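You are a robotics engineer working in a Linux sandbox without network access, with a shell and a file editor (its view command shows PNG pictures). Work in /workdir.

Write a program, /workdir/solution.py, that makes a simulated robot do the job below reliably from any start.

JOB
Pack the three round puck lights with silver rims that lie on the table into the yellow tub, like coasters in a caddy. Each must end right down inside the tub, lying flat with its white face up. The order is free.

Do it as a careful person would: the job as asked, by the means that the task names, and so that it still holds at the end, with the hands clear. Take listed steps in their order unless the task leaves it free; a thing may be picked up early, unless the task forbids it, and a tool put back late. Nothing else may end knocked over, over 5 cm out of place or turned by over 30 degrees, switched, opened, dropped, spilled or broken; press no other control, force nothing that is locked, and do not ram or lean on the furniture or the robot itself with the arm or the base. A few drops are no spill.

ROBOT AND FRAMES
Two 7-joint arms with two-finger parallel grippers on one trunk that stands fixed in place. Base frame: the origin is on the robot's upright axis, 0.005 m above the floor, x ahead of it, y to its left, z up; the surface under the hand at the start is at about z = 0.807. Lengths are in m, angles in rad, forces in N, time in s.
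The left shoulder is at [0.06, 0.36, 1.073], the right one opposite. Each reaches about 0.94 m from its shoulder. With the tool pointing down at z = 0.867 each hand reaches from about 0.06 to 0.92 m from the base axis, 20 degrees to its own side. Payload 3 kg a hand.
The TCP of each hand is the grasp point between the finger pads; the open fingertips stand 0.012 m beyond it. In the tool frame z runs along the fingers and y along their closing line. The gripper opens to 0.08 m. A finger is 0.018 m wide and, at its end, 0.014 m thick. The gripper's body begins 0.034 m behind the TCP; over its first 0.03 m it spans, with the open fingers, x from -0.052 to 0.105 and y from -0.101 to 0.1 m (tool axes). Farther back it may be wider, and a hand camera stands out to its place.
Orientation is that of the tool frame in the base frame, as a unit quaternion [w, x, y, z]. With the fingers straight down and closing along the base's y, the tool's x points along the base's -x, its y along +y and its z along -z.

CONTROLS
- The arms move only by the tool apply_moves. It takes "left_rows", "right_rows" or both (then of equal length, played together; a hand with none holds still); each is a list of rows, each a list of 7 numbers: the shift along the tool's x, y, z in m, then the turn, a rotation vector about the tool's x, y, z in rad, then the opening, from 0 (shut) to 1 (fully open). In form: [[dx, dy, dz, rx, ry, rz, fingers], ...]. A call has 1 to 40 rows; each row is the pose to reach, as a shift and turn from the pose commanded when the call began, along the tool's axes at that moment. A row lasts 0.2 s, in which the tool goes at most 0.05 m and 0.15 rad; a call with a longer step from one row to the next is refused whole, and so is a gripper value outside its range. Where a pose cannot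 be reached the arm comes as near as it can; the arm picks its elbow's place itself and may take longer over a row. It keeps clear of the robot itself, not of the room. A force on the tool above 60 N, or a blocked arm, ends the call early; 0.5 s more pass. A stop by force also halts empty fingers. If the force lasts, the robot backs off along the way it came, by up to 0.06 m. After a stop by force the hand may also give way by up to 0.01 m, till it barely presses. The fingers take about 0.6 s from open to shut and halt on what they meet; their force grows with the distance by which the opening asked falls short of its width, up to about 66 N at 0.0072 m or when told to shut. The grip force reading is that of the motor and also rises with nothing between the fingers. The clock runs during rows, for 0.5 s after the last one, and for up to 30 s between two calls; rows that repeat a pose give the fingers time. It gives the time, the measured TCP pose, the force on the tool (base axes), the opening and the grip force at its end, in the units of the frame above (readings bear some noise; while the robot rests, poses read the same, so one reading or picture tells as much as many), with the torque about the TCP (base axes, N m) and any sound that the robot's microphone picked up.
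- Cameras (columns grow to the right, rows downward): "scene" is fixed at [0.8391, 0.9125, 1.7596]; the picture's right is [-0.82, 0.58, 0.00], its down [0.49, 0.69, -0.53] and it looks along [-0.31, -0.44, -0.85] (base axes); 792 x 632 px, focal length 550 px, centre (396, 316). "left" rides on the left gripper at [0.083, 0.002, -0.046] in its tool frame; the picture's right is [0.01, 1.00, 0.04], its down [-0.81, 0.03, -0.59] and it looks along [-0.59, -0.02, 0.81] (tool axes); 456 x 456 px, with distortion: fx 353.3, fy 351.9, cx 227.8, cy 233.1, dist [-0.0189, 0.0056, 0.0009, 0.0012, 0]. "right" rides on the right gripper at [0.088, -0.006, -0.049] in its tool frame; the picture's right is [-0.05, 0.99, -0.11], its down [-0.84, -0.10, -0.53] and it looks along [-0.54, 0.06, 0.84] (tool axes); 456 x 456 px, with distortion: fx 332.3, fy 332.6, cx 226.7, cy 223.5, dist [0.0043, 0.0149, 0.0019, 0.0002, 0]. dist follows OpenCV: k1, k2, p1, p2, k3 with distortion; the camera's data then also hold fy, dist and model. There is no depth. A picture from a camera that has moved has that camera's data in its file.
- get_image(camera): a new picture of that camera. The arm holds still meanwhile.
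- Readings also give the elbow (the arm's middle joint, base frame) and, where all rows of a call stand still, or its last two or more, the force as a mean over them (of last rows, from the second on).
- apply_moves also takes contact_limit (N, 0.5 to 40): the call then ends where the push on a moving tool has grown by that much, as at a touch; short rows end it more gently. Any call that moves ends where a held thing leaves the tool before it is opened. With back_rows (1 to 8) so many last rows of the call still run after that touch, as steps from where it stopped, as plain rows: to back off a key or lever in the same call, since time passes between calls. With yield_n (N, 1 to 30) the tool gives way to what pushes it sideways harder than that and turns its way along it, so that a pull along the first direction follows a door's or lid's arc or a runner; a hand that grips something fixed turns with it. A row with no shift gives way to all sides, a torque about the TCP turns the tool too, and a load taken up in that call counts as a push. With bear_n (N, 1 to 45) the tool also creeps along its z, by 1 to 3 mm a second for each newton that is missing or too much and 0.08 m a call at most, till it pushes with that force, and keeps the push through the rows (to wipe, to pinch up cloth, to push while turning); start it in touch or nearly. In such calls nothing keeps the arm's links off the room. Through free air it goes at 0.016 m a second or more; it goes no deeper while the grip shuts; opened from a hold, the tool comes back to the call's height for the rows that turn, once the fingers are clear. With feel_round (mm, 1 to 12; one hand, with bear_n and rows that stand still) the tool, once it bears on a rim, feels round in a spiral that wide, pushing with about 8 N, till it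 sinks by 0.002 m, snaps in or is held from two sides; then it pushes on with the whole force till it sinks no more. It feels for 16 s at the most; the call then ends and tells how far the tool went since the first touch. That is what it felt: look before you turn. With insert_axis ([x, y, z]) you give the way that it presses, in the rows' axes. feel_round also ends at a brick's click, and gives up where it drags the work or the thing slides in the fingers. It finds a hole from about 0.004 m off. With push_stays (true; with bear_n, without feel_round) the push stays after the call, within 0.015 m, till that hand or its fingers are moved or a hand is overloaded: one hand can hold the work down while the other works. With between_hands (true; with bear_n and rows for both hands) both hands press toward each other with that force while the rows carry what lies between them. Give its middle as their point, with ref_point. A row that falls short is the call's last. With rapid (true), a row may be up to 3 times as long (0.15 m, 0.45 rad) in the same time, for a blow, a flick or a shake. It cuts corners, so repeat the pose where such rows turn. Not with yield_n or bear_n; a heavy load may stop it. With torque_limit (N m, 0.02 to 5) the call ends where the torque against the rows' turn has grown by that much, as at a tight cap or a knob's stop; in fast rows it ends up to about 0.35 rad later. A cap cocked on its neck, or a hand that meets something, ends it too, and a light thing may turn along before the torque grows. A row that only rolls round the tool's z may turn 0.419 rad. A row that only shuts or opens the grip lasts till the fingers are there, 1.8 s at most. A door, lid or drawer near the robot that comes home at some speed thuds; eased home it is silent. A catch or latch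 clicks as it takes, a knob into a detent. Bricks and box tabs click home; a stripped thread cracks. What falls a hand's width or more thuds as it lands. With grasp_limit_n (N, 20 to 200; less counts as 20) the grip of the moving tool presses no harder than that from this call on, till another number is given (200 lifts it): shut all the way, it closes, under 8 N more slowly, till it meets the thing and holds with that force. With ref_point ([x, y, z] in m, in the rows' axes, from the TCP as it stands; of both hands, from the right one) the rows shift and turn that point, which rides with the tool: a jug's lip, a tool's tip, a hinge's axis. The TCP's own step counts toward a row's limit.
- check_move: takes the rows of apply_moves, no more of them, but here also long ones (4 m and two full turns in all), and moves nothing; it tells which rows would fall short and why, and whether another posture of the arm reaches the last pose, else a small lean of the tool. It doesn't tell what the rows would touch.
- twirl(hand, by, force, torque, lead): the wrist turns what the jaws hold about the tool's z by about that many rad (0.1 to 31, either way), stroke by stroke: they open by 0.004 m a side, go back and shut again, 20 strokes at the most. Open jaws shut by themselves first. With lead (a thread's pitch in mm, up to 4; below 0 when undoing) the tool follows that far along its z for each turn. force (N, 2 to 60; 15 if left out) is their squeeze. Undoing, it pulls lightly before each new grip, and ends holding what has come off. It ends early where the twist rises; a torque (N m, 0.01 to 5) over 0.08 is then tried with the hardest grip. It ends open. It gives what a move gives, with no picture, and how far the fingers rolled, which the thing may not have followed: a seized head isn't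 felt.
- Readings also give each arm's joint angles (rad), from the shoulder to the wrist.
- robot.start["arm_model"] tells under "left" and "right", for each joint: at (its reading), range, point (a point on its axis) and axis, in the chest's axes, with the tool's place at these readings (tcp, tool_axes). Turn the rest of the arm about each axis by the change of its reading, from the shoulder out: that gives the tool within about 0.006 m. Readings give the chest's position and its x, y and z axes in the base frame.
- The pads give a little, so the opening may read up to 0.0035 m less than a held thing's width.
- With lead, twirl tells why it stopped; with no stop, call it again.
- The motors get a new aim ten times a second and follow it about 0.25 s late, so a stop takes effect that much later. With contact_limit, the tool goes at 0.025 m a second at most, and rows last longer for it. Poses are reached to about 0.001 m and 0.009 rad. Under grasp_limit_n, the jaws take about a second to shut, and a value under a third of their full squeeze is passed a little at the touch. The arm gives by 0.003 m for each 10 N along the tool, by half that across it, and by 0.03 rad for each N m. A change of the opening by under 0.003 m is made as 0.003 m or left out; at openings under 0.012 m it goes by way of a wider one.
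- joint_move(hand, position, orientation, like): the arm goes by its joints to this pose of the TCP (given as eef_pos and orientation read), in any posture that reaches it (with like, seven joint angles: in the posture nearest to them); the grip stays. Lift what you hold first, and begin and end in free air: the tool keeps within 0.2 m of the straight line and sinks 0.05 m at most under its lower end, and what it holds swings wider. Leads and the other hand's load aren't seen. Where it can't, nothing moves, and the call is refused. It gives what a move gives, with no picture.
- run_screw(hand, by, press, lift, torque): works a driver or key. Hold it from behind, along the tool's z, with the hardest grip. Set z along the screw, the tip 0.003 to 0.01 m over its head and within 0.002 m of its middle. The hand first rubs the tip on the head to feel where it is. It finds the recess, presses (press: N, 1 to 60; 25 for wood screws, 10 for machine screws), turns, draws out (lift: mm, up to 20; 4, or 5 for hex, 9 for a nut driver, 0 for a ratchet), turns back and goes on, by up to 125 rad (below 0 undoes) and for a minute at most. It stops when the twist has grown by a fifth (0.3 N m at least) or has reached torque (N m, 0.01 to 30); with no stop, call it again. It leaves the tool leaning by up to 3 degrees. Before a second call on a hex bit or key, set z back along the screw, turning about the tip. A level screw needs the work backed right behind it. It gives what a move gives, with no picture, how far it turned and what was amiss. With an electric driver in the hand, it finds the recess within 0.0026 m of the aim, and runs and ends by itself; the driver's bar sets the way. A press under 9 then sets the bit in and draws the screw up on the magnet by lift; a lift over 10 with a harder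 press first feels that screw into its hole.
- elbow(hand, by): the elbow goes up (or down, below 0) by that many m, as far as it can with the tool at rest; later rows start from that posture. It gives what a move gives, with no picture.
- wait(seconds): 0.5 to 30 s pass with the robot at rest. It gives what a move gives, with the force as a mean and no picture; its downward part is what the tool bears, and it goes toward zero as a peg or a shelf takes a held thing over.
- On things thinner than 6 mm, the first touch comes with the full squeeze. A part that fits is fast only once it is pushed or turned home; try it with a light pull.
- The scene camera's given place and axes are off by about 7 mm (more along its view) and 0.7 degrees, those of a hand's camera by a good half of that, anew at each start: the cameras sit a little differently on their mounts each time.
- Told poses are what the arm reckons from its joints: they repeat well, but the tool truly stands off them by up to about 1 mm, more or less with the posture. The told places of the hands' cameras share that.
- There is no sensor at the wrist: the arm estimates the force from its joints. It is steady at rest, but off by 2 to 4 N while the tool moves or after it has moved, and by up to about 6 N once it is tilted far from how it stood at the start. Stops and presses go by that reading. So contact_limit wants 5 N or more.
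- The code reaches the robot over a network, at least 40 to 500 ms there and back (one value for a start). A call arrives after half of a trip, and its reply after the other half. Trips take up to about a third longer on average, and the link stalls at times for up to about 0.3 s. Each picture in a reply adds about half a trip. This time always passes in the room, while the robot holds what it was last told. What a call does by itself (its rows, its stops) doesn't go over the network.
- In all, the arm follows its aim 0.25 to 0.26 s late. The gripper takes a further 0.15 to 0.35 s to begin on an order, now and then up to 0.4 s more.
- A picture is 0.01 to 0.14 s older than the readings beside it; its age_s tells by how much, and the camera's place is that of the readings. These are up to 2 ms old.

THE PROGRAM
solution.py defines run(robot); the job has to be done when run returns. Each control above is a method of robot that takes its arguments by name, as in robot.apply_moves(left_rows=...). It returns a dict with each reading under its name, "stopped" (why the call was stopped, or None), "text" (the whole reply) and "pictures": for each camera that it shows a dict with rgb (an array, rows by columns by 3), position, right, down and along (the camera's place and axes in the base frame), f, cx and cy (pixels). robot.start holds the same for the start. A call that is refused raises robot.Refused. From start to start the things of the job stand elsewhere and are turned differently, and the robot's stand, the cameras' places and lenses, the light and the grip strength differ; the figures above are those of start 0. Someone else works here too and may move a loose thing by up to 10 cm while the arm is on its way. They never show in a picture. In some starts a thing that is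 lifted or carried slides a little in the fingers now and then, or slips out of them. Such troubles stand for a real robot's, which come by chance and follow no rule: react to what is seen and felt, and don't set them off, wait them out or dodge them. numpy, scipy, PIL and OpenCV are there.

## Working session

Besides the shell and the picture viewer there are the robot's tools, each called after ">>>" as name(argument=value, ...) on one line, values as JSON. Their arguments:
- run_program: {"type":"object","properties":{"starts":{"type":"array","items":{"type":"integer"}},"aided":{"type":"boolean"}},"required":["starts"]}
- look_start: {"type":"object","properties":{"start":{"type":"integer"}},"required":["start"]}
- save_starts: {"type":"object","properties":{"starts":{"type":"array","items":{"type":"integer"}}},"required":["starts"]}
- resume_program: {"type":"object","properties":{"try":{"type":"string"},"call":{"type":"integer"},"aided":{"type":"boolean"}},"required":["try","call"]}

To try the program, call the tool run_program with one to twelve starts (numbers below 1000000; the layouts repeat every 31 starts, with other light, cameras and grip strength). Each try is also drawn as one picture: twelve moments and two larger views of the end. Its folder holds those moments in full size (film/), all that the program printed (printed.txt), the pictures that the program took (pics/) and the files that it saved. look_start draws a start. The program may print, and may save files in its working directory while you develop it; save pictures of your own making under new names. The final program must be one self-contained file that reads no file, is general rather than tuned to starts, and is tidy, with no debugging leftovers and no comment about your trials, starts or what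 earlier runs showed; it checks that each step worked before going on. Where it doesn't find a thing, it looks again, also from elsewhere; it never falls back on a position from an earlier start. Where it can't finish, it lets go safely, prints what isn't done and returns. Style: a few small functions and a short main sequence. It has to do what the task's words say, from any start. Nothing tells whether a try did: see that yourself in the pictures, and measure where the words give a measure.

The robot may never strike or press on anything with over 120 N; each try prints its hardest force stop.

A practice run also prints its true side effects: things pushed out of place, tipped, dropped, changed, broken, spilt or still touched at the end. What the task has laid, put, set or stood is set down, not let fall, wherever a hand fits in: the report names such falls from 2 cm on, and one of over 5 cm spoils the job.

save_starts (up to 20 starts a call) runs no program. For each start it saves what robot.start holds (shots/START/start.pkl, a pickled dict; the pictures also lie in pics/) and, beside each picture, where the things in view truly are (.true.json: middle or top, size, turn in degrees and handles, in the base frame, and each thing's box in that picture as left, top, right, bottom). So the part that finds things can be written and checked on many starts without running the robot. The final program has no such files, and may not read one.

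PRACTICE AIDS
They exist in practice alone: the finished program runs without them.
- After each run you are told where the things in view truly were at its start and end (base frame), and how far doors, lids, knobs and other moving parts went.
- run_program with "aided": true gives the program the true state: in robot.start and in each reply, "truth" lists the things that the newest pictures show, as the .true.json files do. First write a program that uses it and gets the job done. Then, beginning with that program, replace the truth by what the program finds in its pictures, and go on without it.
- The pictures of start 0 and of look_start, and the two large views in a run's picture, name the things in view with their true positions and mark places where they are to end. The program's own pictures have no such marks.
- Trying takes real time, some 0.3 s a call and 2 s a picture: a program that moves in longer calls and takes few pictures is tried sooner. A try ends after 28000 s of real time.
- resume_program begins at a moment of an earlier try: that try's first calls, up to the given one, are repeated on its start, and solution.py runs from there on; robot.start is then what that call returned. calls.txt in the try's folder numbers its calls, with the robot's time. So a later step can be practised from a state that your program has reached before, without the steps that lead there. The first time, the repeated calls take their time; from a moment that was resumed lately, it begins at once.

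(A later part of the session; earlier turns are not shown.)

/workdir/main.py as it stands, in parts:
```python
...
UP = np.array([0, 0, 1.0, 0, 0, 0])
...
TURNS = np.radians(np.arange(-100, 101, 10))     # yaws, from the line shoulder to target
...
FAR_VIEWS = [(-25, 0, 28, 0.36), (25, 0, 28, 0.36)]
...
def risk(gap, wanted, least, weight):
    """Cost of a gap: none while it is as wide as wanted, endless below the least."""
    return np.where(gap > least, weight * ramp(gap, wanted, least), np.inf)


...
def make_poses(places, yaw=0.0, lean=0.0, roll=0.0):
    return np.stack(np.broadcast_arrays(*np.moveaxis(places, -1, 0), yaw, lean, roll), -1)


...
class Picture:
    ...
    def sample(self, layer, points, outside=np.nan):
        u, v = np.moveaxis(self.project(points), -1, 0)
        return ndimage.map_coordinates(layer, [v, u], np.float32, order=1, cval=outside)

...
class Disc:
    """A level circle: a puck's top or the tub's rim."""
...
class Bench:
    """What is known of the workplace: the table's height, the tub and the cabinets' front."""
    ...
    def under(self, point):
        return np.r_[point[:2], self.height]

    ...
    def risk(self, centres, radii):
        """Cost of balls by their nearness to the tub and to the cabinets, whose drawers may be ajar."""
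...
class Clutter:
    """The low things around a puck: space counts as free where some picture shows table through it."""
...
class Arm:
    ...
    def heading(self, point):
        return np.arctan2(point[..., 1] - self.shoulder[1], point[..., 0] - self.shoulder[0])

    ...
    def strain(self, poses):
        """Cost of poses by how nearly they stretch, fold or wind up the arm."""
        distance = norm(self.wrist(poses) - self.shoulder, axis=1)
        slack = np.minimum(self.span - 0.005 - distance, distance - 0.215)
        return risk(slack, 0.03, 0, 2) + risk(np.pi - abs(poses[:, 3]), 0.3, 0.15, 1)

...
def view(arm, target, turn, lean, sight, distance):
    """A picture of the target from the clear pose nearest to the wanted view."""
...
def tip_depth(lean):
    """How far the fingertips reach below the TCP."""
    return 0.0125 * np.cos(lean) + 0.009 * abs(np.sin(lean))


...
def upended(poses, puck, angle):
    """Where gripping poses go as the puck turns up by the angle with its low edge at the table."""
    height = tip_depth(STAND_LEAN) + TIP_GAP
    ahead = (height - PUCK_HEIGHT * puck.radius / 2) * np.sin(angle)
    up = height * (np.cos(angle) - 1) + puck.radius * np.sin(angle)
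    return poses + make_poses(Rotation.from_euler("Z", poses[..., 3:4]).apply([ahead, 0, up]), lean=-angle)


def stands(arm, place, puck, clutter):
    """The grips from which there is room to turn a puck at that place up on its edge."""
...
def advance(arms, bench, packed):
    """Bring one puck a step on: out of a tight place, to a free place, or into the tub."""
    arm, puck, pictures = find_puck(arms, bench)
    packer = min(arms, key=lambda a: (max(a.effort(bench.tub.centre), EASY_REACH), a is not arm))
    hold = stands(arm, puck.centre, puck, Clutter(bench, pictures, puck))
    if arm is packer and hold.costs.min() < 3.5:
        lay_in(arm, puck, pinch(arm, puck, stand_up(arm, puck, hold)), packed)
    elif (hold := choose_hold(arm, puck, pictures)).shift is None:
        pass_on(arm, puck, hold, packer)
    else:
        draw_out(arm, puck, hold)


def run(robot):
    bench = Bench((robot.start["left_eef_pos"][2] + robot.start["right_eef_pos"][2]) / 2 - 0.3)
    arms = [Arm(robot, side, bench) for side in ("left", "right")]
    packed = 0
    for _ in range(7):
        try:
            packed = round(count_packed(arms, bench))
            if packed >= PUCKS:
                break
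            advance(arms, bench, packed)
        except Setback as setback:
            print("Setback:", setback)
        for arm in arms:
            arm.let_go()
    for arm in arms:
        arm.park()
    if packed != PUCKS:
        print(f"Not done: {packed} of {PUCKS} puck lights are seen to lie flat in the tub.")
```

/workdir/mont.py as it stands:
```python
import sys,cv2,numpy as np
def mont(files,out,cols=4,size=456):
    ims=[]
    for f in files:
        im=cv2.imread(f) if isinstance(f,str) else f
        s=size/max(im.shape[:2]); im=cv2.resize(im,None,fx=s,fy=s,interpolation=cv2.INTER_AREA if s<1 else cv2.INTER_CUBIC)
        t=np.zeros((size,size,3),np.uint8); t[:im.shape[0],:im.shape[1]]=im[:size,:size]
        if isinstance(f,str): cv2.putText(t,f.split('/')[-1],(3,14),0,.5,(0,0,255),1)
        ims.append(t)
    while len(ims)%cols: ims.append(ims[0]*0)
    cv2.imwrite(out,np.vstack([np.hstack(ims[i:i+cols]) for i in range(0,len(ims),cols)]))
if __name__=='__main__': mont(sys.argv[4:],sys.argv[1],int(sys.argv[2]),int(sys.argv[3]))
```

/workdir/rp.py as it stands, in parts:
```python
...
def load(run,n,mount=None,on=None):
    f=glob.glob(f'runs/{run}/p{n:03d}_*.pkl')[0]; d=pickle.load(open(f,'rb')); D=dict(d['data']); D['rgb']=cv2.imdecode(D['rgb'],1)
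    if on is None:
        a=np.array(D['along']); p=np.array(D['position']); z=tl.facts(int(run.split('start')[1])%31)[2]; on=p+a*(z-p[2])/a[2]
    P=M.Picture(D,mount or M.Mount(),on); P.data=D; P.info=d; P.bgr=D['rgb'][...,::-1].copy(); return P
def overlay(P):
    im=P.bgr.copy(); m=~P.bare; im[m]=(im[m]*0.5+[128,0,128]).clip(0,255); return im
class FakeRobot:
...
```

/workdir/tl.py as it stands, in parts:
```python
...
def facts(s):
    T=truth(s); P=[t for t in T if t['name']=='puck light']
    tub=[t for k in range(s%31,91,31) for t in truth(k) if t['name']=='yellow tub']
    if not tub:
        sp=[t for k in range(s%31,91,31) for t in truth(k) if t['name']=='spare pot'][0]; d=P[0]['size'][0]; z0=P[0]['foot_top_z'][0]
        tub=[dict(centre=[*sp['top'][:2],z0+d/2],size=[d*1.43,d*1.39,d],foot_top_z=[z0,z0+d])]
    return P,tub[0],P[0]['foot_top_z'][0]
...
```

```bash
cd /workdir && cat debug_tail.py mk.sh brief.sh rp.py tl.py show2.py t_cost.py t_map.py; ls runs
```

```text
# ======== debugging hooks (practice only)
import functools as _ft, time as _time, traceback as _tb
np.set_printoptions(precision=4, suppress=True, linewidth=200)
_S = {"n": 0, "t": 0, "truth": [], "pic": 0}
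def _tr():
    return ' '.join(('P' if t['name'][0]=='p' else 'T')+str(t['centre']).replace(' ','')+(('/%s'%t.get('tilt','skew')) if t.get('tilt',1) else '') for t in _S['truth'] if t['name'] in ('puck light','yellow tub'))
class _Proxy:
    def __init__(s, r): s._r=r; s.start=r.start; s.Refused=r.Refused
    def __getattr__(s, k):
        f=getattr(s._r,k)
        def g(**kw):
            out=f(**kw); _S['n']+=1; _S['t']=out.get('t',_S['t'])
            if out.get('truth'): _S['truth']=out['truth']
            if k=='get_image':
                import pickle
                c=kw['camera']; d=dict(out['pictures'][c]); d['rgb']=cv2.imencode('.png',np.asarray(d['rgb']))[1]
                pickle.dump(dict(data=d,cam=c,truth=out.get('truth'),reply=_S.get('reply')),open('p%03d_%s.pkl'%(_S['n'],c),'wb'))
            elif k!='check_move':
                _S['reply']={a:b for a,b in out.items() if a not in('pictures','truth')}
                side=kw.get('hand') or ('left' if 'left_rows' in kw else 'right')
                extra=[l for l in out['text'].split('\n') if not l.startswith(('left','right','chest','t:','stopped'))]
                print('      #%d t=%.1f %s'%(_S['n'],_S['t'],side[0]),out[side+'_eef_pos'],'F',out[side+'_force'],'op',out[side+'_opening'],'q',out[side+'_joint angles'],(out['stopped'] or '')[:110],*extra)
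            elif 'fall short' in out['text']: print('      check:',out['text'][:60],'...',out['text'][-150:])
            return out
        return g
def _wrap(name, show):
    f=globals().get(name)
    if f is None: return
    @_ft.wraps(f)
    def g(*a,**k):
        n=_S['n']
        try: out=f(*a,**k)
        except Setback as e:
            print('  !',name,'#%d-%d'%(n,_S['n']),e,'|',_tr()); raise
        print('  >',name,'#%d-%d'%(n,_S['n']),show(a,out),'|',_tr()); return out
    globals()[name]=g
_wrap('spot',lambda a,o:(a[1].name,o.centre,round(float(o.radius),4),round(float(o.score),2)))
_ls=least_squares
def least_squares(*a,**k):
    r=_ls(*a,**k); _S['cost']=r.cost; return r
_wrap('triangulate',lambda a,o:(a[2].name,o.centre,round(float(o.radius),4),'cost %.1f'%_S['cost'],a[0][0].mount.error))
_wrap('choose_hold',lambda a,o:(a[0].side,np.degrees(o.poses[o.costs.argmin(),3:]).round(),'cost %.2f'%o.costs.min(),o.shift,'front %.1f %.3f gap %.3f'%(np.degrees(np.arcsin(a[0].bench.ahead[1])),a[0].bench.front,a[0].bench.front-a[1].centre@a[0].bench.ahead)))
for _n in ('draw_out','pick','put_in_tub','set_down','pass_on','stand_up','pinch','lay_in'): _wrap(_n,lambda a,o:(o,'table %.4f'%a[0].bench.height))
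for _n in ('count_packed','seat','face_up','find_tub','has_slid'): _wrap(_n,lambda a,o:o)
_run=run
def run(robot):
    t0=_time.process_time()
    try: _run(_Proxy(robot))
    except Exception: print('CRASH',_tb.format_exc())
    print('cpu %.0f'%(_time.process_time()-t0)); print(' '*3000)
#!/bin/sh
cd /workdir; cat main.py debug_tail.py > solution.py; python3 -c "import solution"
#!/bin/sh
for d in runs/$1_start${2:-*}; do echo "== $d $(grep -o 'cpu [0-9]*' $d/printed.txt)"; grep -E '^  !|CRASH|Error|choose_hold|Not done|set_down|turn_over|settle|^Setback: no further' $d/printed.txt | sed 's/ | .*//; s/array//g; s/np.float64//g; s/,  0\.  *,  0\.  *,  0\.  *//; s/choose_hold/hold/; s/, .front.*gap/ gap/; s/stopped in row//; s/; the comm.*//' | tr -d "'()" | tr -s ' ' | cut -c1-130; done
import pickle,glob,cv2,numpy as np, main as M, tl
def load(run,n,mount=None,on=None):
    f=glob.glob(f'runs/{run}/p{n:03d}_*.pkl')[0]; d=pickle.load(open(f,'rb')); D=dict(d['data']); D['rgb']=cv2.imdecode(D['rgb'],1)
    if on is None:
        a=np.array(D['along']); p=np.array(D['position']); z=tl.facts(int(run.split('start')[1])%31)[2]; on=p+a*(z-p[2])/a[2]
    P=M.Picture(D,mount or M.Mount(),on); P.data=D; P.info=d; P.bgr=D['rgb'][...,::-1].copy(); return P
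def overlay(P):
    im=P.bgr.copy(); m=~P.bare; im[m]=(im[m]*0.5+[128,0,128]).clip(0,255); return im
class FakeRobot:
    def __init__(s,n): s.start=tl.start(n)
import json,pickle,glob,numpy as np
def truth(s):
    out=[]
    for c in ('scene','left','right'):
        for t in json.load(open(f'shots/{s}/pics/000_{c}.true.json'))['things']:
            key=(t['name'],tuple(t.get('centre',t.get('top'))))
            if key not in [ (o['name'],tuple(o.get('centre',o.get('top')))) for o in out]: out.append(t)
    return out
def start(s): return pickle.load(open(f'shots/{s}/start.pkl','rb'))
def proj(p,X):
    d=np.asarray(X,float)-p['position']; z=d@np.array(p['along'])
    return np.stack([p['cx']+p['f']*(d@np.array(p['right']))/z, p['cy']+p.get('fy',p['f'])*(d@np.array(p['down']))/z],-1)
def facts(s):
    T=truth(s); P=[t for t in T if t['name']=='puck light']
    tub=[t for k in range(s%31,91,31) for t in truth(k) if t['name']=='yellow tub']
    if not tub:
        sp=[t for k in range(s%31,91,31) for t in truth(k) if t['name']=='spare pot'][0]; d=P[0]['size'][0]; z0=P[0]['foot_top_z'][0]
        tub=[dict(centre=[*sp['top'][:2],z0+d/2],size=[d*1.43,d*1.39,d],foot_top_z=[z0,z0+d])]
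    return P,tub[0],P[0]['foot_top_z'][0]
def front(s):
    D=[t for k in range(s%31,91,31) for t in truth(k) if 'drawer' in t['name'] and t.get('handles')]
    if not D: return None,None,None
    n=-np.mean([t['axis'] for t in D],0); n/=np.linalg.norm(n)
    H=np.array([np.array(t['handles'][0])+n*t['now'] for t in D])
    return n,float(np.mean(H@n)),H
import sys,glob,re
from rp import *; from mont import mont
ims=[]
for a in sys.argv[3:]:
    run,rs=a.split(':'); run=run.replace('_','_start')
    ns=sorted(int(re.search(r'/p(\d+)_',f).group(1)) for f in glob.glob(f'runs/{run}/p*_*.pkl'))
    for r in rs.split(','):
        lo,hi=(list(map(int,r.split('-')))*2)[:2]
        for n in ns:
            if lo<=n<=hi:
                im=load(run,n).bgr; cv2.putText(im,run[9:]+':'+str(n),(5,25),0,.9,(0,0,255),2); ims.append(im)
mont(ims,'v/a.png',int(sys.argv[1]),int(sys.argv[2]))
import sys
from rp import *
np.set_printoptions(precision=3,suppress=True,linewidth=200)
run=sys.argv[1]; s=int(run.split('start')[1])
P,tub,z=tl.facts(s%31); n,fr,H=tl.front(s)
print('true front',np.degrees(np.arctan2(n[1],n[0])),fr, 'z',z)
for t in tl.truth(s):
    if 'drawer' in t['name']: print(t['name'],t.get('now'),t.get('handles'))
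b=M.Bench(0.9125); a=np.radians(-40); b.ahead=np.array([np.cos(a),np.sin(a),0]); b.front=0.728
b.tub=M.Disc(np.r_[tub['centre'][:2],tub['foot_top_z'][1]],tub['size'][0]/2)
arm=M.Arm(FakeRobot(s),'left',b)
for first in map(int,sys.argv[2:]):
    pics=[load(run,first+3*k,arm.mount,[0.92,0.08,b.height]) for k in range(4)]
    ds=[M.spot(p,M.PUCK,np.array([0.92,0.08,b.height+0.012])) for p in pics]
    puck=M.triangulate(pics,ds,M.PUCK); cl=M.Clutter(b,pics,puck)
    print(first,puck,'gap',b.front-puck.centre@b.ahead)
    poses,c0=M.poses_at(arm,b.under(puck.centre),(0,10,18,24,30))
    st=arm.strain(poses); rb=arm.risk(poses,b); rc=np.maximum(arm.risk(poses,cl),arm.risk(poses+0.012*M.UP,cl)); rf=arm.risk(poses,cl,M.FINGERS)
    ok=np.isfinite(st)
    for i in np.argsort(np.minimum(st,20)+np.minimum(rb,20)+np.minimum(rc,20))[:7]:
        print('   ',np.degrees(poses[i,3:]).round(),'base %.2f strain %.2f bench %.2f clutter %.2f fingers %.2f'%(c0[i],st[i],rb[i],rc[i],rf[i]), 'slack %.3f'%(arm.span-np.linalg.norm(arm.wrist(poses[i:i+1])-arm.shoulder)))
    import time; t=time.time(); h=M.choose_hold(arm,puck,cl); print('  CHOICE',h.shift,np.degrees(h.poses[h.costs.argmin(),3:]),h.costs.min(),'then',None if h.shift is None else M.grips(arm,puck.centre+h.shift[:3],cl).costs.min(),'%.1fs'%(time.time()-t))
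import sys
from rp import *; from mont import mont
np.set_printoptions(precision=3,suppress=True,linewidth=200)
run='009_start26'; s=26
P,tub,z=tl.facts(s%31)
for t in tl.truth(s):
    c=t.get('centre',t.get('top'))
    if np.hypot(c[0]-0.9,c[1]-0.1)<0.3 and c[2]<1.0: print(t['name'],c,t.get('size'))
b=M.Bench(0.9125); a=np.radians(-40); b.ahead=np.array([np.cos(a),np.sin(a),0]); b.front=0.728
b.tub=M.Disc(np.r_[tub['centre'][:2],tub['foot_top_z'][1]],tub['size'][0]/2)
arm=M.Arm(FakeRobot(s),'left',b); ims=[]
print(tl.start(s)['arm_model']['left']['range'],arm.span,arm.wrist_aside,arm.wrist_back)
for first in (69,158):
    pics=[load(run,first+3*k,arm.mount,[0.92,0.08,b.height]) for k in range(4)]
    ds=[M.spot(p,M.PUCK,np.array([0.92,0.08,b.height+0.012])) for p in pics]
    puck=M.triangulate(pics,ds,M.PUCK); cl=M.Clutter(b,pics,puck)
    for h in (0.006,0.02,0.035):
        g=M.grid(np.r_[0.88,0.09,b.height+h],0.25,0.001); r=cl.risk(g,0.002)
        im=np.dstack([pics[0].sample(pics[0].bgr[...,k].astype(np.float32),g-[0,0,h],0) for k in range(3)])
        im[np.isinf(r)]=im[np.isinf(r)]*.5+[128,0,128]; im=np.ascontiguousarray(im[::-1,::-1].astype(np.uint8)); cv2.putText(im,'%d h=%.3f'%(first,h),(5,25),0,.8,(255,255,255),2); ims.append(im)
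mont(ims,'v/a.png',3,500)
003_start6
007_start19
008_start0
008_start19
008_start2
008_start26
009_start0
009_start19
009_start2
009_start23
009_start26
009_start4
010_start23
011_start0
011_start19
011_start23
012_start19
012_start4
013_start0
013_start19
013_start4
014_start13
014_start23
014_start35
014_start4
014_start6
015_start1
015_start10
015_start12
015_start23
015_start26
015_start3
015_start7
015_start8
016_start11
016_start14
016_start15
016_start16
016_start17
016_start18
016_start21
016_start24
016_start25
016_start5
016_start9
017_start16
017_start17
017_start19
017_start21
017_start5
018_start16
019_start12
019_start16
019_start5
```

```bash
cd /workdir && sed -n 296,500p main.py
```

```text
    def risk(self, centres, radii):
        """Cost of balls by their nearness to the tub and to the cabinets, whose drawers may be ajar."""
        cost = risk(self.front - centres @ self.ahead - radii, 0.075, 0.01, 8)
        if self.tub:
            off = centres - self.tub.centre
            beside = np.maximum(norm(off[..., :2], axis=-1) - self.tub.radius, 0)
            cost += risk(np.hypot(beside, np.maximum(off[..., 2], 0)) - radii, 0.02, 0.003, 3)
        return cost


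class Clutter:
    """The low things around a puck: space counts as free where some picture shows table through it."""

    def __init__(self, bench, pictures, puck):
        self.top = bench.height + CLUTTER_HEIGHT
        self.views = []
        rim = puck.centre + ring(32) * (puck.radius + 0.004)
        body = np.r_[rim, rim - [0, 0, PUCK_HEIGHT * puck.radius]]
        for picture in pictures:
            bare = picture.bare.astype(np.uint8)
            cv2.fillConvexPoly(bare, cv2.convexHull(picture.project(body).round().astype(np.int32)), 1)
            self.views.append((picture, ndimage.distance_transform_edt(np.pad(bare, 1))[1:-1, 1:-1]))

    def risk(self, centres, radii):
        gaps = [picture.sample(pixels, centres, 0) * norm(centres - picture.told_place, axis=-1) / picture.lens[0, 0]
                for picture, pixels in self.views]
        return np.where(centres[..., 2] - radii > self.top, 0, risk(np.max(gaps, 0) - radii, 0.01, -0.002, 2.5))


# ---------------------------------------------------------------- moving

class Arm:
    def __init__(self, robot, side, bench):
        self.robot, self.side, self.bench = robot, side, bench
        self.reply, self.fingers, self.mount = robot.start, 1.0, Mount()
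        model = robot.start["arm_model"][side]
        joints = np.array(model["point"])
        self.shoulder = joints[0] + robot.start["chest position"]
        self.span = norm(joints[3] - joints[0]) + norm(joints[4] - joints[3])
        tool = (joints[4] - model["tcp"]) @ np.transpose(model["tool_axes"])
        self.wrist_aside, self.wrist_back = norm(tool[:2]), -tool[2]
        self.eye = self.axes.inv().apply(robot.start["pictures"][side]["position"] - self.pose[:3])
        self.home = np.r_[self.shoulder[:2] * [1, 1.3] + [0.24, 0], bench.height + 0.3, 0, 0, 0]

    @property
    def axes(self):
        return Rotation.from_quat(np.roll(self.reply[self.side + "_orientation"], -1))

    @property
    def pose(self):
        return np.r_[self.reply[self.side + "_eef_pos"], (self.axes * FINGERS_DOWN).as_euler("ZYX") * [1, -1, 1]]

    def heading(self, point):
        return np.arctan2(point[..., 1] - self.shoulder[1], point[..., 0] - self.shoulder[0])

    def effort(self, places):
        """How far places lie off the middle of the arm's reach."""
        return abs(norm((places - self.shoulder)[..., :2], axis=-1) - 0.55)

    def wrist(self, poses):
        along = attitude(poses).apply([0, 0, 1])
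        inward = self.shoulder - poses[:, :3]
        inward = unit(inward - along * np.sum(inward * along, 1, keepdims=True))
        return poses[:, :3] - self.wrist_back * along + self.wrist_aside * inward

    def strain(self, poses):
        """Cost of poses by how nearly they stretch, fold or wind up the arm."""
        distance = norm(self.wrist(poses) - self.shoulder, axis=1)
        slack = np.minimum(self.span - 0.005 - distance, distance - 0.215)
        return risk(slack, 0.03, 0, 2) + risk(np.pi - abs(poses[:, 3]), 0.3, 0.15, 1)

    def risk(self, poses, obstacles, balls=HAND + FINGERS):
        """Cost of poses by how near they bring hand and forearm to the obstacles."""
        balls = np.array(balls)
        hand = poses[:, None, :3] + np.einsum("pij,bj->pbi", attitude(poses).as_matrix(), balls[:, :3])
        wrist = self.wrist(poses)[:, None]
        forearm = wrist + unit(self.shoulder + [0, 0, 0.2] - wrist) * np.array([[0], [0.07], [0.14], [0.21]])
        return obstacles.risk(np.hstack([hand, forearm]), np.r_[balls[:, 3], [0.06] * 4]).max(1)

    def rows(self, poses):
        back = self.axes.inv()
        rows = np.c_[back.apply(poses[:, :3] - self.pose[:3]), (back * attitude(poses)).as_rotvec()]
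        return {self.side + "_rows": [[*row, self.fingers] for row in rows.tolist()]}

    def reaches(self, poses):
        return "fall short" not in self.robot.check_move(**self.rows(poses))["text"]

    def follow(self, poses, step=0.035, **options):
        """Go through the poses; tells whether the robot stopped on the way."""
        poses = np.vstack([self.pose, poses])
        steps = np.diff(poses, axis=0)
        time = np.r_[0, np.cumsum(np.maximum(norm(steps[:, :3], axis=1) / step, norm(steps[:, 3:], axis=1) / 0.13))]
        ticks = np.linspace(0, time[-1], int(time[-1]) + 2)[1:]
        poses = np.transpose([np.interp(ticks, time, column) for column in poses.T])
        for part in np.array_split(poses, len(poses) // 23 + 1):
            try:
                self.reply = self.robot.apply_moves(**self.rows(part), **options)
            except self.robot.Refused as refusal:
                raise Setback(refusal) from refusal
            if self.reply["stopped"]:
                return True
        return False

    def move(self, poses, **options):
        if self.follow(poses, **options):
            raise Setback(self.reply["stopped"])
        miss = self.pose - np.atleast_2d(poses)[-1]
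        if norm(miss[:3]) > 0.008 or norm(np.sin(miss[3:])) > 0.05:
            raise Setback(f"the {self.side} hand fell short")

    def creep(self, poses):
        """Move slowly, and give up on meeting anything."""
        self.move(poses, step=0.01, contact_limit=10)

    def touch_down(self, pose, play=0.006):
        """Lower the hand to a light touch, which has to come about at the pose."""
        touched = self.follow(pose + np.outer([play, -play - 0.003], UP), step=0.002, contact_limit=6)
        if not touched or self.pose[2] > pose[2] + play:
            raise Setback("the touch did not come at the expected height")

    def grip(self, fingers):
        self.fingers = fingers
        self.reply = self.robot.apply_moves(**self.rows(np.tile(self.pose, (2, 1))))

    def grasp(self, width):
        """Shut the fingers; tells whether a thing of that width is between them."""
        self.grip(0.0)
        return abs(self.reply[self.side + "_opening"] + 0.002 - width) < 0.003 + 0.1 * width

    def look(self, at):
        reply = self.robot.get_image(camera=self.side)
        return Picture(reply["pictures"][self.side], self.mount, self.bench.under(at))

    def route(self, goal):
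        """A way to the goal that bows away from the cabinets as far as the turning hand needs."""
        share = np.linspace(0, 1, 17)[:, None]
        line = self.pose + (goal - self.pose) * np.c_[share, share, share, ramp(share, 0.15, 0.85).repeat(3, 1)]
        ways = []
        for bow in (0, 0.04, 0.08, 0.14):
            out = (line[:, :3] - bow * np.sin(np.pi * share) * self.bench.ahead - self.shoulder)[:, :2]
            far = norm(out, axis=1, keepdims=True)
            way = np.c_[self.shoulder[:2] + out / far * np.maximum(far, min(0.32, far[0, 0], far[-1, 0])), line[:, 2:]]
            ways.append((self.risk(way, self.bench).clip(0, 20).sum() + 10 * bow, way[1:]))
        return min(ways, key=lambda way: way[0])[1]

    def above(self, pose):
        """The pose raised to travel height and drawn back from the cabinets."""
        raised = np.r_[pose[:2], max(pose[2], self.bench.height + TRAVEL_HEIGHT), pose[3:]]
        options = raised - np.outer(np.arange(0, 0.09, 0.01), make_poses(self.bench.ahead))
        return options[np.argmin(self.risk(options, self.bench) + self.strain(options).clip(0, 4))]

    def go_above_best(self, poses, costs, by=0.0):
        """Travel to above the cheapest pose that is in reach; gives that pose."""
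        for pose in poses[np.argsort(costs)[:min(25, np.isfinite(costs).sum())]]:
            way = self.route(self.above(pose + by * UP))
            if self.reaches(np.vstack([way, pose])):
                self.move(way)
                return pose
        raise Setback(f"the {self.side} hand finds no clear pose")

    def rise(self, by=0.0):
        goal = self.above(self.pose + by * UP)
        if goal[2] > self.pose[2] + 0.005:
            self.move([self.pose + 0.35 * (goal - self.pose) * UP, goal], step=0.025)

    def let_go(self):
        if self.fingers < 1:
            self.grip(1.0)
        with suppress(Setback):
            self.rise()

    def park(self):
        if norm(self.pose - self.home) > 0.03:
            with suppress(Setback):
                self.move(self.route(self.home))


def use(arms, place, then=None):
    """The arm that best reaches the place and, if possible, the next one; the other arm makes way."""
    def effort(arm):
        later = 0 if then is None else min(arm.effort(then), EASY_REACH)
        return max(arm.effort(place), later) + 0.05 * arm.effort(place)

    arm, other = sorted(arms, key=effort)
    other.park()
    return arm


# ---------------------------------------------------------------- finding

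def view(arm, target, turn, lean, sight, distance):
    """A picture of the target from the clear pose nearest to the wanted view."""
    options = np.array(list(product(TURNS, np.radians([-10, 0, 10, 20, 30]), distance + np.arange(5) * 0.04)))
    poses = make_poses(target, arm.heading(target) + options[:, 0], options[:, 1])
    line = np.array([-np.sin(np.radians(sight)), 0, np.cos(np.radians(sight))])
    poses[:, :3] -= attitude(poses).apply(arm.eye + options[:, 2:] * line)
    costs = abs(options - [np.radians(turn), np.radians(lean), distance]) @ [1.5, 1.5, 5]
    costs += arm.strain(poses) + 3 * arm.risk(poses, arm.bench)
    arm.go_above_best(poses, np.where(poses[:, 2] > arm.bench.height + TRAVEL_HEIGHT, costs, np.inf))
    return arm.look(target)


def survey(arm, kind, guess, views):
    """Locate a disc from several sides; gives it and the pictures."""
```

```bash
cd /workdir && sed -n '/^def pick/,$p' main_v3.py
```

```text
def pick(arm, puck, hold):
    """Grip the puck across its rim with the fingertips just off the table; gives that pose."""
    pose = arm.go_above_best(hold.poses, hold.costs)
    spot(arm.look(puck.centre), PUCK, puck.centre, within=0.006)
    arm.creep(pose + 0.035 * UP)
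    spot(arm.look(puck.centre), PUCK, puck.centre, within=0.008)
    arm.creep(pose + 0.02 * UP)
    arm.touch_down(pose)
    table = arm.pose[2] - tip_depth(pose[4])
    arm.move(np.r_[pose[:2], arm.pose[2] + 0.003, pose[3:]])
    if not arm.grasp(puck):
        raise Setback("the fingers missed the puck")
    arm.bench.height = table
    return arm.pose


def put_in_tub(arm, puck):
    """Carry the puck level to the tub, lower it till the fingers meet the rim, and let go."""
    tub = arm.bench.tub
    gripped = arm.look(puck.centre)
    arm.rise()
    poses, costs = poses_at(arm, tub.centre, [np.degrees(arm.pose[4])])
    pose = arm.go_above_best(poses, costs + arm.risk(poses + 0.06 * UP, arm.bench), by=0.06)
    arm.creep(pose + 0.015 * UP)
    spot(arm.look(tub.centre), replace(MOUTH, radii=(tub.radius - 0.005, tub.radius)), tub.centre, within=0.009)
    arm.touch_down(pose, play=0.012)
    if has_slid(puck, gripped, arm.look(tub.centre)):
        raise Setback("the puck has slid in the fingers")
    arm.let_go()


def set_down(arm, pose):
    arm.creep(pose + 0.02 * UP)
    arm.touch_down(pose, play=0.015)
    arm.let_go()


@contextmanager
def carrying(arm, puck, hold):
    """Pick the puck up, and put it back if what follows goes wrong."""
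    pose = pick(arm, puck, hold)
    try:
        yield pose
    except Setback:
        with suppress(Setback):
            if arm.grasp(puck):
                arm.rise()
                arm.move(arm.route(arm.above(pose)))
        if arm.grasp(puck):
            set_down(arm, pose)
        raise


def pass_on(arm, puck, hold, packer):
    """Move the puck to a free place where the packing arm can grip it upright."""
    middle = arm.bench.under((puck.centre + arm.bench.tub.centre) / 2)
    clutter = Clutter(arm.bench, [view(arm, middle, *wanted) for wanted in FAR_VIEWS + [WIDE_VIEW]], puck)
    places = grid(middle, 0.25, 0.015).reshape(-1, 3)
    costs = 3 * clutter.risk(places, puck.radius + 0.01) + risk(EASY_REACH - packer.effort(places), 0.08, 0.015, 3)
    costs += 2 * norm(places - puck.centre, axis=1)
    with carrying(arm, puck, hold) as pose:
        poses = np.array([[*place[:2], pose[2], arm.heading(place), pose[4]] for place in places])
        upright = np.array([[*place[:2], pose[2], packer.heading(place), 0] for place in places])
        for hand, options in ((arm, poses), (packer, upright)):
            costs += hand.strain(options) + hand.risk(options, arm.bench) + hand.risk(options, clutter)
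        arm.rise()
        set_down(arm, arm.go_above_best(poses, costs))


def advance(arms, bench):
    """Bring one puck a step on: out of a tight place, over to the arm at the tub, or into the tub."""
    arm, puck, hold = find_puck(arms, bench)
    packer = min(arms, key=lambda a: (max(a.effort(bench.tub.centre), EASY_REACH), a is not arm))
    if hold.shift is not None:
        draw_out(arm, puck, hold)
    elif packer is not arm or hold.poses[hold.costs.argmin(), 4] > 0.2:
        pass_on(arm, puck, hold, packer)
    else:
        with carrying(arm, puck, hold):
            put_in_tub(arm, puck)


def run(robot):
    bench = Bench((robot.start["left_eef_pos"][2] + robot.start["right_eef_pos"][2]) / 2 - 0.3)
    arms = [Arm(robot, side, bench) for side in ("left", "right")]
    packed = 0
    for _ in range(16):
        try:
            packed = round(count_packed(arms, bench))
            if packed >= PUCKS:
                break
            advance(arms, bench)
        except Setback as setback:
            print("Setback:", setback)
        for arm in arms:
            arm.let_go()
    for arm in arms:
        arm.park()
    if packed != PUCKS:
        print(f"Not done: {packed} of {PUCKS} puck lights are seen to lie flat in the tub.")
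```

```bash
cd /workdir && ls runs/019_start12 runs/019_start12/film | head -80; grep -vE '^      ' runs/019_start12/printed.txt | sed 's/ | .*//' | cut -c1-150 | head -60
```

```text
runs/019_start12:
calls.txt
film
film.png
p003_scene.pkl
p006_right.pkl
p009_right.pkl
p012_right.pkl
p015_right.pkl
p018_right.pkl
p021_right.pkl
p024_right.pkl
p027_right.pkl
p030_right.pkl
p032_scene.pkl
p035_right.pkl
p038_right.pkl
p041_right.pkl
p044_right.pkl
p047_right.pkl
p050_right.pkl
p053_right.pkl
p056_right.pkl
p058_right.pkl
p072_right.pkl
p075_right.pkl
p078_right.pkl
p080_scene.pkl
p083_right.pkl
p086_right.pkl
p089_right.pkl
p092_right.pkl
p095_right.pkl
p098_right.pkl
p101_right.pkl
p104_right.pkl
p107_right.pkl
p110_right.pkl
p112_scene.pkl
p115_right.pkl
p118_right.pkl
p121_right.pkl
p124_right.pkl
p127_right.pkl
p130_right.pkl
p133_right.pkl
p136_right.pkl
p139_right.pkl
p142_right.pkl
p144_scene.pkl
p147_right.pkl
p150_right.pkl
p153_right.pkl
p156_right.pkl
p159_right.pkl
p162_right.pkl
p165_right.pkl
p168_right.pkl
p170_right.pkl
p184_right.pkl
p187_right.pkl
p190_right.pkl
p192_scene.pkl
p195_right.pkl
p198_right.pkl
p201_right.pkl
p204_right.pkl
p207_right.pkl
p210_right.pkl
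p213_right.pkl
p216_right.pkl
p219_right.pkl
p222_right.pkl
p224_scene.pkl
p227_right.pkl
p230_right.pkl
p233_right.pkl
p236_right.pkl
p239_right.pkl
p242_right.pkl
  > spot #6-6 ('tub', array([ 0.5266, -0.4723,  0.8937]), 0.0446, 0.75)
  > spot #9-9 ('tub', array([ 0.5307, -0.4688,  0.8937]), 0.0443, 0.72)
  > triangulate #9-9 ('tub', array([ 0.5256, -0.4671,  0.9013]), 0.0434, 'cost 0.4', array([ 0.002 ,  0.    , -0.    , -0.0001,  0.0029,  0.0002]))
  > spot #12-12 ('tub', array([ 0.5236, -0.4674,  0.9013]), 0.0424, 0.56)
  > spot #15-15 ('tub', array([ 0.5246, -0.4658,  0.9013]), 0.0424, 0.78)
  > spot #18-18 ('tub', array([ 0.5264, -0.4659,  0.9013]), 0.0421, 0.88)
  > spot #21-21 ('tub', array([ 0.5271, -0.4671,  0.9013]), 0.0422, 0.93)
  > triangulate #21-21 ('tub', array([ 0.5254, -0.4669,  0.8953]), 0.0436, 'cost 1.6', array([ 0.0018, -0.0023, -0.0017,  0.0022,  0.0052,  0.0003]))
  > find_tub #0-21 Disc(centre=array([ 0.5254, -0.4669,  0.8953]), radius=np.float64(0.043628883106736654), score=1.0)
  > spot #24-24 ('tub', array([ 0.5258, -0.4675,  0.8953]), 0.0434, 1.0)
  > spot #27-27 ('tub', array([ 0.5256, -0.4668,  0.8953]), 0.0433, 1.0)
  > spot #30-30 ('tub', array([ 0.5245, -0.4668,  0.8953]), 0.043, 1.0)
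  > triangulate #30-30 ('tub', array([ 0.5251, -0.4674,  0.8951]), 0.0433, 'cost 0.3', array([ 0.001 , -0.0025, -0.0025,  0.0025,  0.0066,  0.0004]))
  > count_packed #0-30 0.0
  > spot #35-35 ('puck', array([ 0.5172, -0.7569,  0.8453]), 0.0305, 0.95)
  > spot #38-38 ('puck', array([ 0.5189, -0.757 ,  0.8453]), 0.0301, 1.0)
  > spot #41-41 ('puck', array([ 0.5179, -0.7582,  0.8453]), 0.0299, 0.97)
  > spot #44-44 ('puck', array([ 0.5182, -0.7581,  0.8453]), 0.0297, 0.99)
  > triangulate #44-44 ('puck', array([ 0.5187, -0.7585,  0.8435]), 0.0303, 'cost 0.7', array([ 0.0008, -0.0023, -0.0025,  0.0028,  0.0065,  0.0017]))
  > choose_hold #44-44 ('right', array([-41.,   0.,   0.]), 'cost 0.00', None, 'front 6.5 0.818 gap 0.388')
  > spot #56-56 ('puck', array([ 0.5188, -0.7586,  0.8435]), 0.0301, 1.0)
  > spot #58-58 ('puck', array([ 0.518 , -0.7582,  0.8435]), 0.03, 0.99)
  > pick #53-62 (array([ 0.5182, -0.7584,  0.8475, -0.7131,  0.0005,  0.0044]), 'table 0.8320')
  > set_down #65-69 (None, 'table 0.8320')
  > pass_on #44-69 (None, 'table 0.8320')
  > spot #72-72 ('tub', array([ 0.525 , -0.4675,  0.8951]), 0.0437, 1.0)
  > spot #75-75 ('tub', array([ 0.5253, -0.4674,  0.8951]), 0.0435, 1.0)
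  > spot #78-78 ('tub', array([ 0.5249, -0.4676,  0.8951]), 0.0433, 1.0)
  > triangulate #78-78 ('tub', array([ 0.525 , -0.4675,  0.895 ]), 0.0436, 'cost 0.1', array([ 0.0008, -0.0023, -0.0027,  0.0028,  0.0065,  0.0018]))
  > count_packed #69-78 0.0
  > spot #83-83 ('puck', array([ 0.5523, -0.7779,  0.844 ]), 0.0307, 0.97)
  > spot #86-86 ('puck', array([ 0.553 , -0.7777,  0.844 ]), 0.0304, 1.0)
  > spot #89-89 ('puck', array([ 0.5525, -0.7779,  0.844 ]), 0.0302, 1.0)
  > spot #92-92 ('puck', array([ 0.5525, -0.7778,  0.844 ]), 0.0299, 1.0)
  > triangulate #92-92 ('puck', array([ 0.5528, -0.778 ,  0.8439]), 0.0303, 'cost 0.7', array([ 0.0005, -0.0022, -0.0027,  0.0024,  0.0073,  0.0023]))
  > choose_hold #92-92 ('right', array([-40.,   0.,   0.]), 'cost 0.00', None, 'front 6.5 0.818 gap 0.357')
  ! pass_on #92-101 there is no free place to stand a puck up
Setback: there is no free place to stand a puck up
  > spot #104-104 ('tub', array([ 0.525 , -0.4676,  0.895 ]), 0.0438, 1.0)
  > spot #107-107 ('tub', array([ 0.5252, -0.4676,  0.895 ]), 0.0436, 1.0)
  > spot #110-110 ('tub', array([ 0.5253, -0.4675,  0.895 ]), 0.0433, 1.0)
  > triangulate #110-110 ('tub', array([ 0.5251, -0.4675,  0.8951]), 0.0435, 'cost 0.0', array([ 0.0006, -0.0022, -0.0026,  0.0025,  0.0073,  0.0023])
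  > count_packed #101-110 0.0
  > spot #115-115 ('puck', array([ 0.5518, -0.7772,  0.844 ]), 0.0307, 0.99)
  > spot #118-118 ('puck', array([ 0.5527, -0.7775,  0.844 ]), 0.0303, 0.99)
  > spot #121-121 ('puck', array([ 0.5524, -0.7779,  0.844 ]), 0.0302, 1.0)
  > spot #124-124 ('puck', array([ 0.5524, -0.7776,  0.844 ]), 0.0299, 1.0)
  > triangulate #124-124 ('puck', array([ 0.5527, -0.7779,  0.8435]), 0.0304, 'cost 0.3', array([ 0.0005, -0.0024, -0.0026,  0.0012,  0.0074,  0.0028]
  > choose_hold #124-124 ('right', array([-40.,   0.,   0.]), 'cost 0.00', None, 'front 6.5 0.818 gap 0.357')
  ! pass_on #124-133 there is no free place to stand a puck up
Setback: there is no free place to stand a puck up
  > spot #136-136 ('tub', array([ 0.5248, -0.4676,  0.8951]), 0.0437, 1.0)
  > spot #139-139 ('tub', array([ 0.5254, -0.4678,  0.8951]), 0.0435, 1.0)
  > spot #142-142 ('tub', array([ 0.525 , -0.4675,  0.8951]), 0.0431, 1.0)
  > triangulate #142-142 ('tub', array([ 0.525 , -0.4676,  0.8955]), 0.0434, 'cost 0.2', array([ 0.0006, -0.0024, -0.0026,  0.0012,  0.0073,  0.0031])
  > count_packed #133-142 0.0
  > spot #147-147 ('puck', array([ 0.5523, -0.7776,  0.844 ]), 0.0307, 0.97)
  > spot #150-150 ('puck', array([ 0.5526, -0.7776,  0.844 ]), 0.0304, 1.0)
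  > spot #153-153 ('puck', array([ 0.5524, -0.7778,  0.844 ]), 0.03, 1.0)
  > spot #156-156 ('puck', array([ 0.5522, -0.7776,  0.844 ]), 0.03, 1.0)
```

View /workdir/runs/019_start12/film.png

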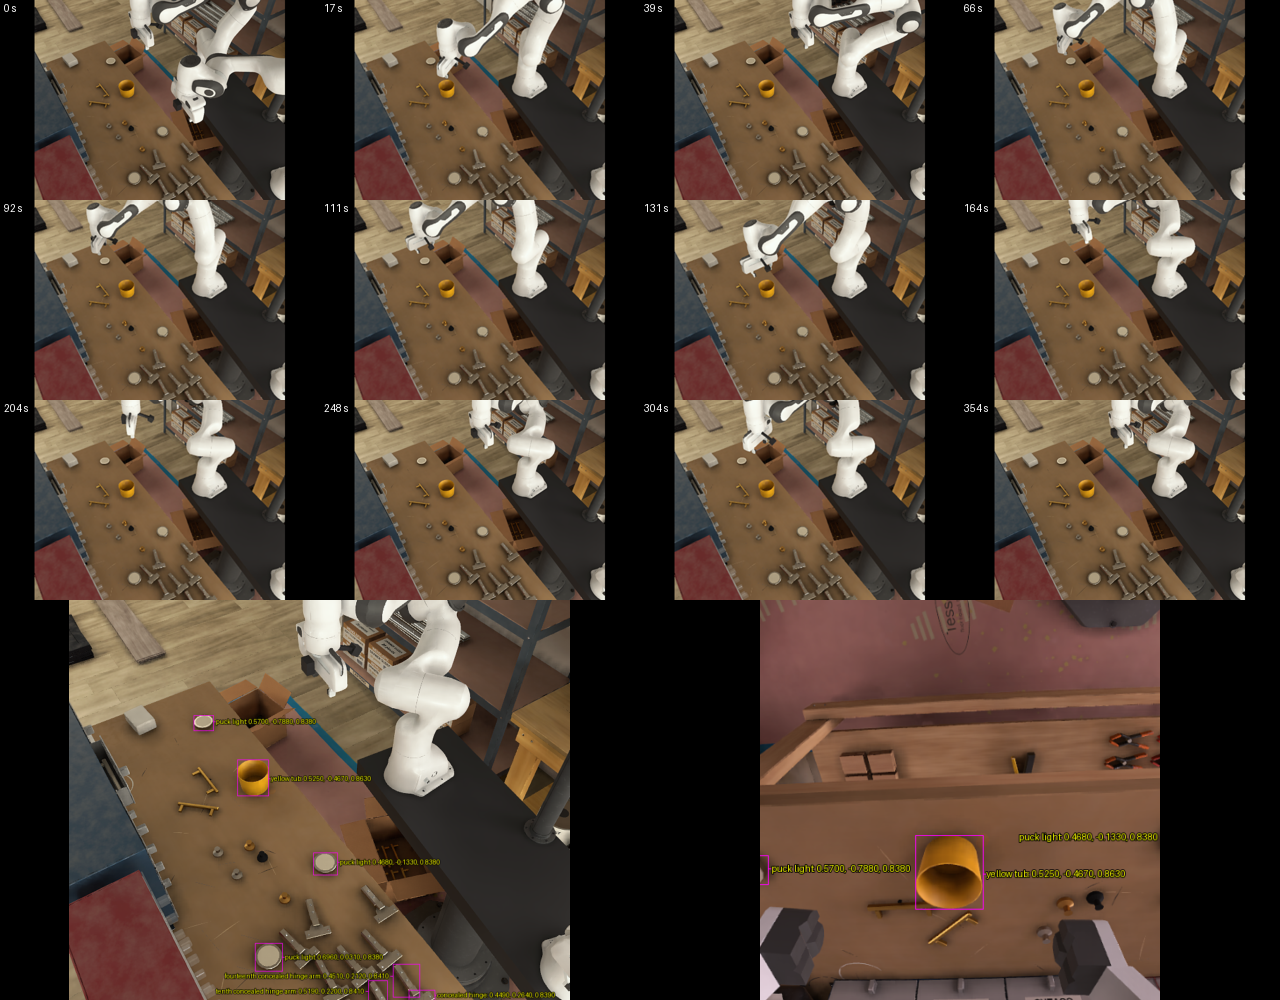

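```bash
cd /workdir && cat > t_stand.py <<'E'
import sys
from rp import *
np.set_printoptions(precision=2,suppress=True,linewidth=200)
run='019_start12'; s=12
P,tub,z=tl.facts(s%31)
b=M.Bench(0.832); a=np.radians(6.5); b.ahead=np.array([np.cos(a),np.sin(a),0]); b.front=0.818
b.tub=M.Disc(np.array([0.525,-0.4675,0.895]),0.0436)
arm=M.Arm(FakeRobot(s),'right',b)
pics=[load(run,n,arm.mount,[0.55,-0.7,b.height]) for n in (83,86,89,92,95,98,101)]
puck=M.Disc(np.array([0.5528,-0.778,0.8439]),0.0303)
for sel in (pics[:4],pics):
    cl=M.Clutter(b,sel,puck)
    turns=M.TURNS[abs(M.TURNS)>0.8]
    poses=M.make_poses(b.under(puck.centre),arm.heading(puck.centre)+turns,M.STAND_LEAN)+M.tip_depth(M.STAND_LEAN)*M.UP
    print('turns',np.degrees(turns))
    for ang in (0,30,60,90):
        sw=M.upended(poses,puck,np.radians(ang))
        print(ang,'strain',arm.strain(sw)); print('   bench',arm.risk(sw,b)); print('   clutter',arm.risk(sw,cl))
from mont import mont
mont([overlay(p) for p in pics],'v/a.png',4,350)
E
python3 t_stand.py
```

```text
turns [-100.  -90.  -80.  -70.  -60.  -50.   50.   60.   70.   80.   90.  100.]
0 strain [0. 0. 0. 0. 0. 0. 0. 0. 0. 0. 0. 0.]
   bench [0. 0. 0. 0. 0. 0. 0. 0. 0. 0. 0. 0.]
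   clutter [inf inf inf inf inf inf inf inf inf inf inf inf]
30 strain [0. 0. 0. 0. 0. 0. 0. 0. 0. 0. 0. 0.]
   bench [0. 0. 0. 0. 0. 0. 0. 0. 0. 0. 0. 0.]
   clutter [0.75 0.6  0.05 0.   0.   0.   0.   0.69 0.72 0.4  0.   0.  ]
60 strain [0. 0. 0. 0. 0. 0. 0. 0. 0. 0. 0. 0.]
   bench [0. 0. 0. 0. 0. 0. 0. 0. 0. 0. 0. 0.]
   clutter [0.26 0.45 0.41 0.81 0.32 0.   0.   0.   0.   0.   0.   0.  ]
90 strain [0.   0.   0.   0.   1.19  inf  inf 1.19 0.   0.   0.   0.  ]
   bench [0.   0.   0.   0.   0.   0.   1.98 1.22 0.   0.   0.   0.  ]
   clutter [inf inf inf inf inf inf inf inf inf inf inf inf]
turns [-100.  -90.  -80.  -70.  -60.  -50.   50.   60.   70.   80.   90.  100.]
0 strain [0. 0. 0. 0. 0. 0. 0. 0. 0. 0. 0. 0.]
   bench [0. 0. 0. 0. 0. 0. 0. 0. 0. 0. 0. 0.]
   clutter [1.97 1.64 2.34 0.81 0.59 0.53  inf  inf  inf  inf 1.8  1.57]
30 strain [0. 0. 0. 0. 0. 0. 0. 0. 0. 0. 0. 0.]
   bench [0. 0. 0. 0. 0. 0. 0. 0. 0. 0. 0. 0.]
   clutter [0.3  0.45 0.05 0.   0.   0.   0.   0.12 0.34 0.4  0.   0.  ]
60 strain [0. 0. 0. 0. 0. 0. 0. 0. 0. 0. 0. 0.]
   bench [0. 0. 0. 0. 0. 0. 0. 0. 0. 0. 0. 0.]
   clutter [0. 0. 0. 0. 0. 0. 0. 0. 0. 0. 0. 0.]
90 strain [0.   0.   0.   0.   1.19  inf  inf 1.19 0.   0.   0.   0.  ]
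   bench [0.   0.   0.   0.   0.   0.   1.98 1.22 0.   0.   0.   0.  ]
   clutter [ inf  inf  inf  inf  inf  inf  inf  inf  inf  inf 0.99 0.  ]
```

View /workdir/v/a.png

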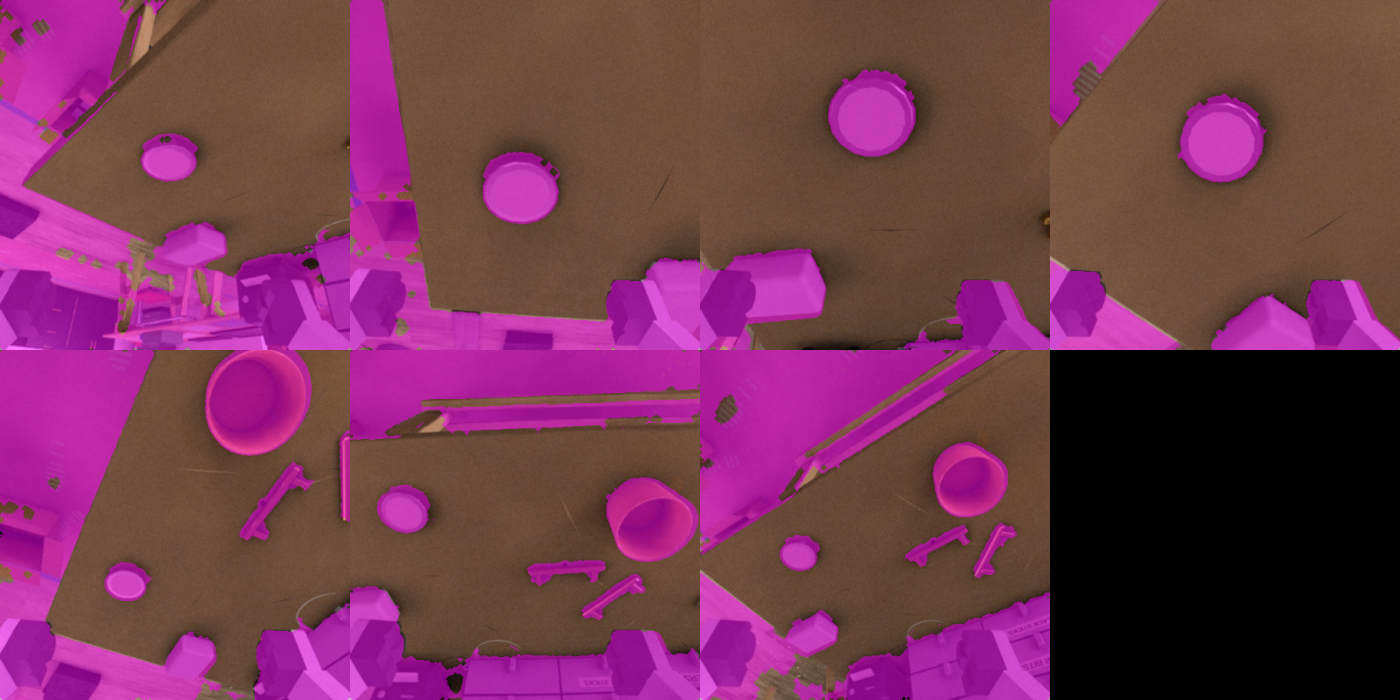

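```bash
cd /workdir && python3 - <<'E'
s=open('main.py').read()
old=s[s.index("    def risk(self, centres, radii):\n        gaps = ["):s.index("# ---------------------------------------------------------------- moving")]
new='''    def risk(self, centres, radii):
        """Cost of balls by how near their parts below the tallest things come to what is not free."""
        over = np.maximum(centres[..., 2] - self.top, 0)
        centres = centres - over[..., None] * UP[:3]
        gaps = [picture.sample(pixels, centres, 0) * norm(centres - picture.told_place, axis=-1) / picture.lens[0, 0]
                for picture, pixels in self.views]
        caps = np.sqrt(np.maximum(radii ** 2 - over ** 2, 0))
        return np.where(caps > 0, risk(np.max(gaps, 0) - caps, 0.01, -0.002, 2.5), 0)


'''
s=s.replace(old,new)
s=s.replace('''    hold = stands(arm, puck.centre, puck, Clutter(bench, pictures, puck))
''','''    pictures += [view(arm, bench.under(puck.centre), *wanted) for wanted in FAR_VIEWS]
    hold = stands(arm, puck.centre, puck, Clutter(bench, pictures, puck))
    print("  stands", hold.costs)
''')
s=s.replace("for _ in range(7):","for _ in range(4):")
open('main.py','w').write(s)
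E
./mk.sh
```

```text
(no output)
```

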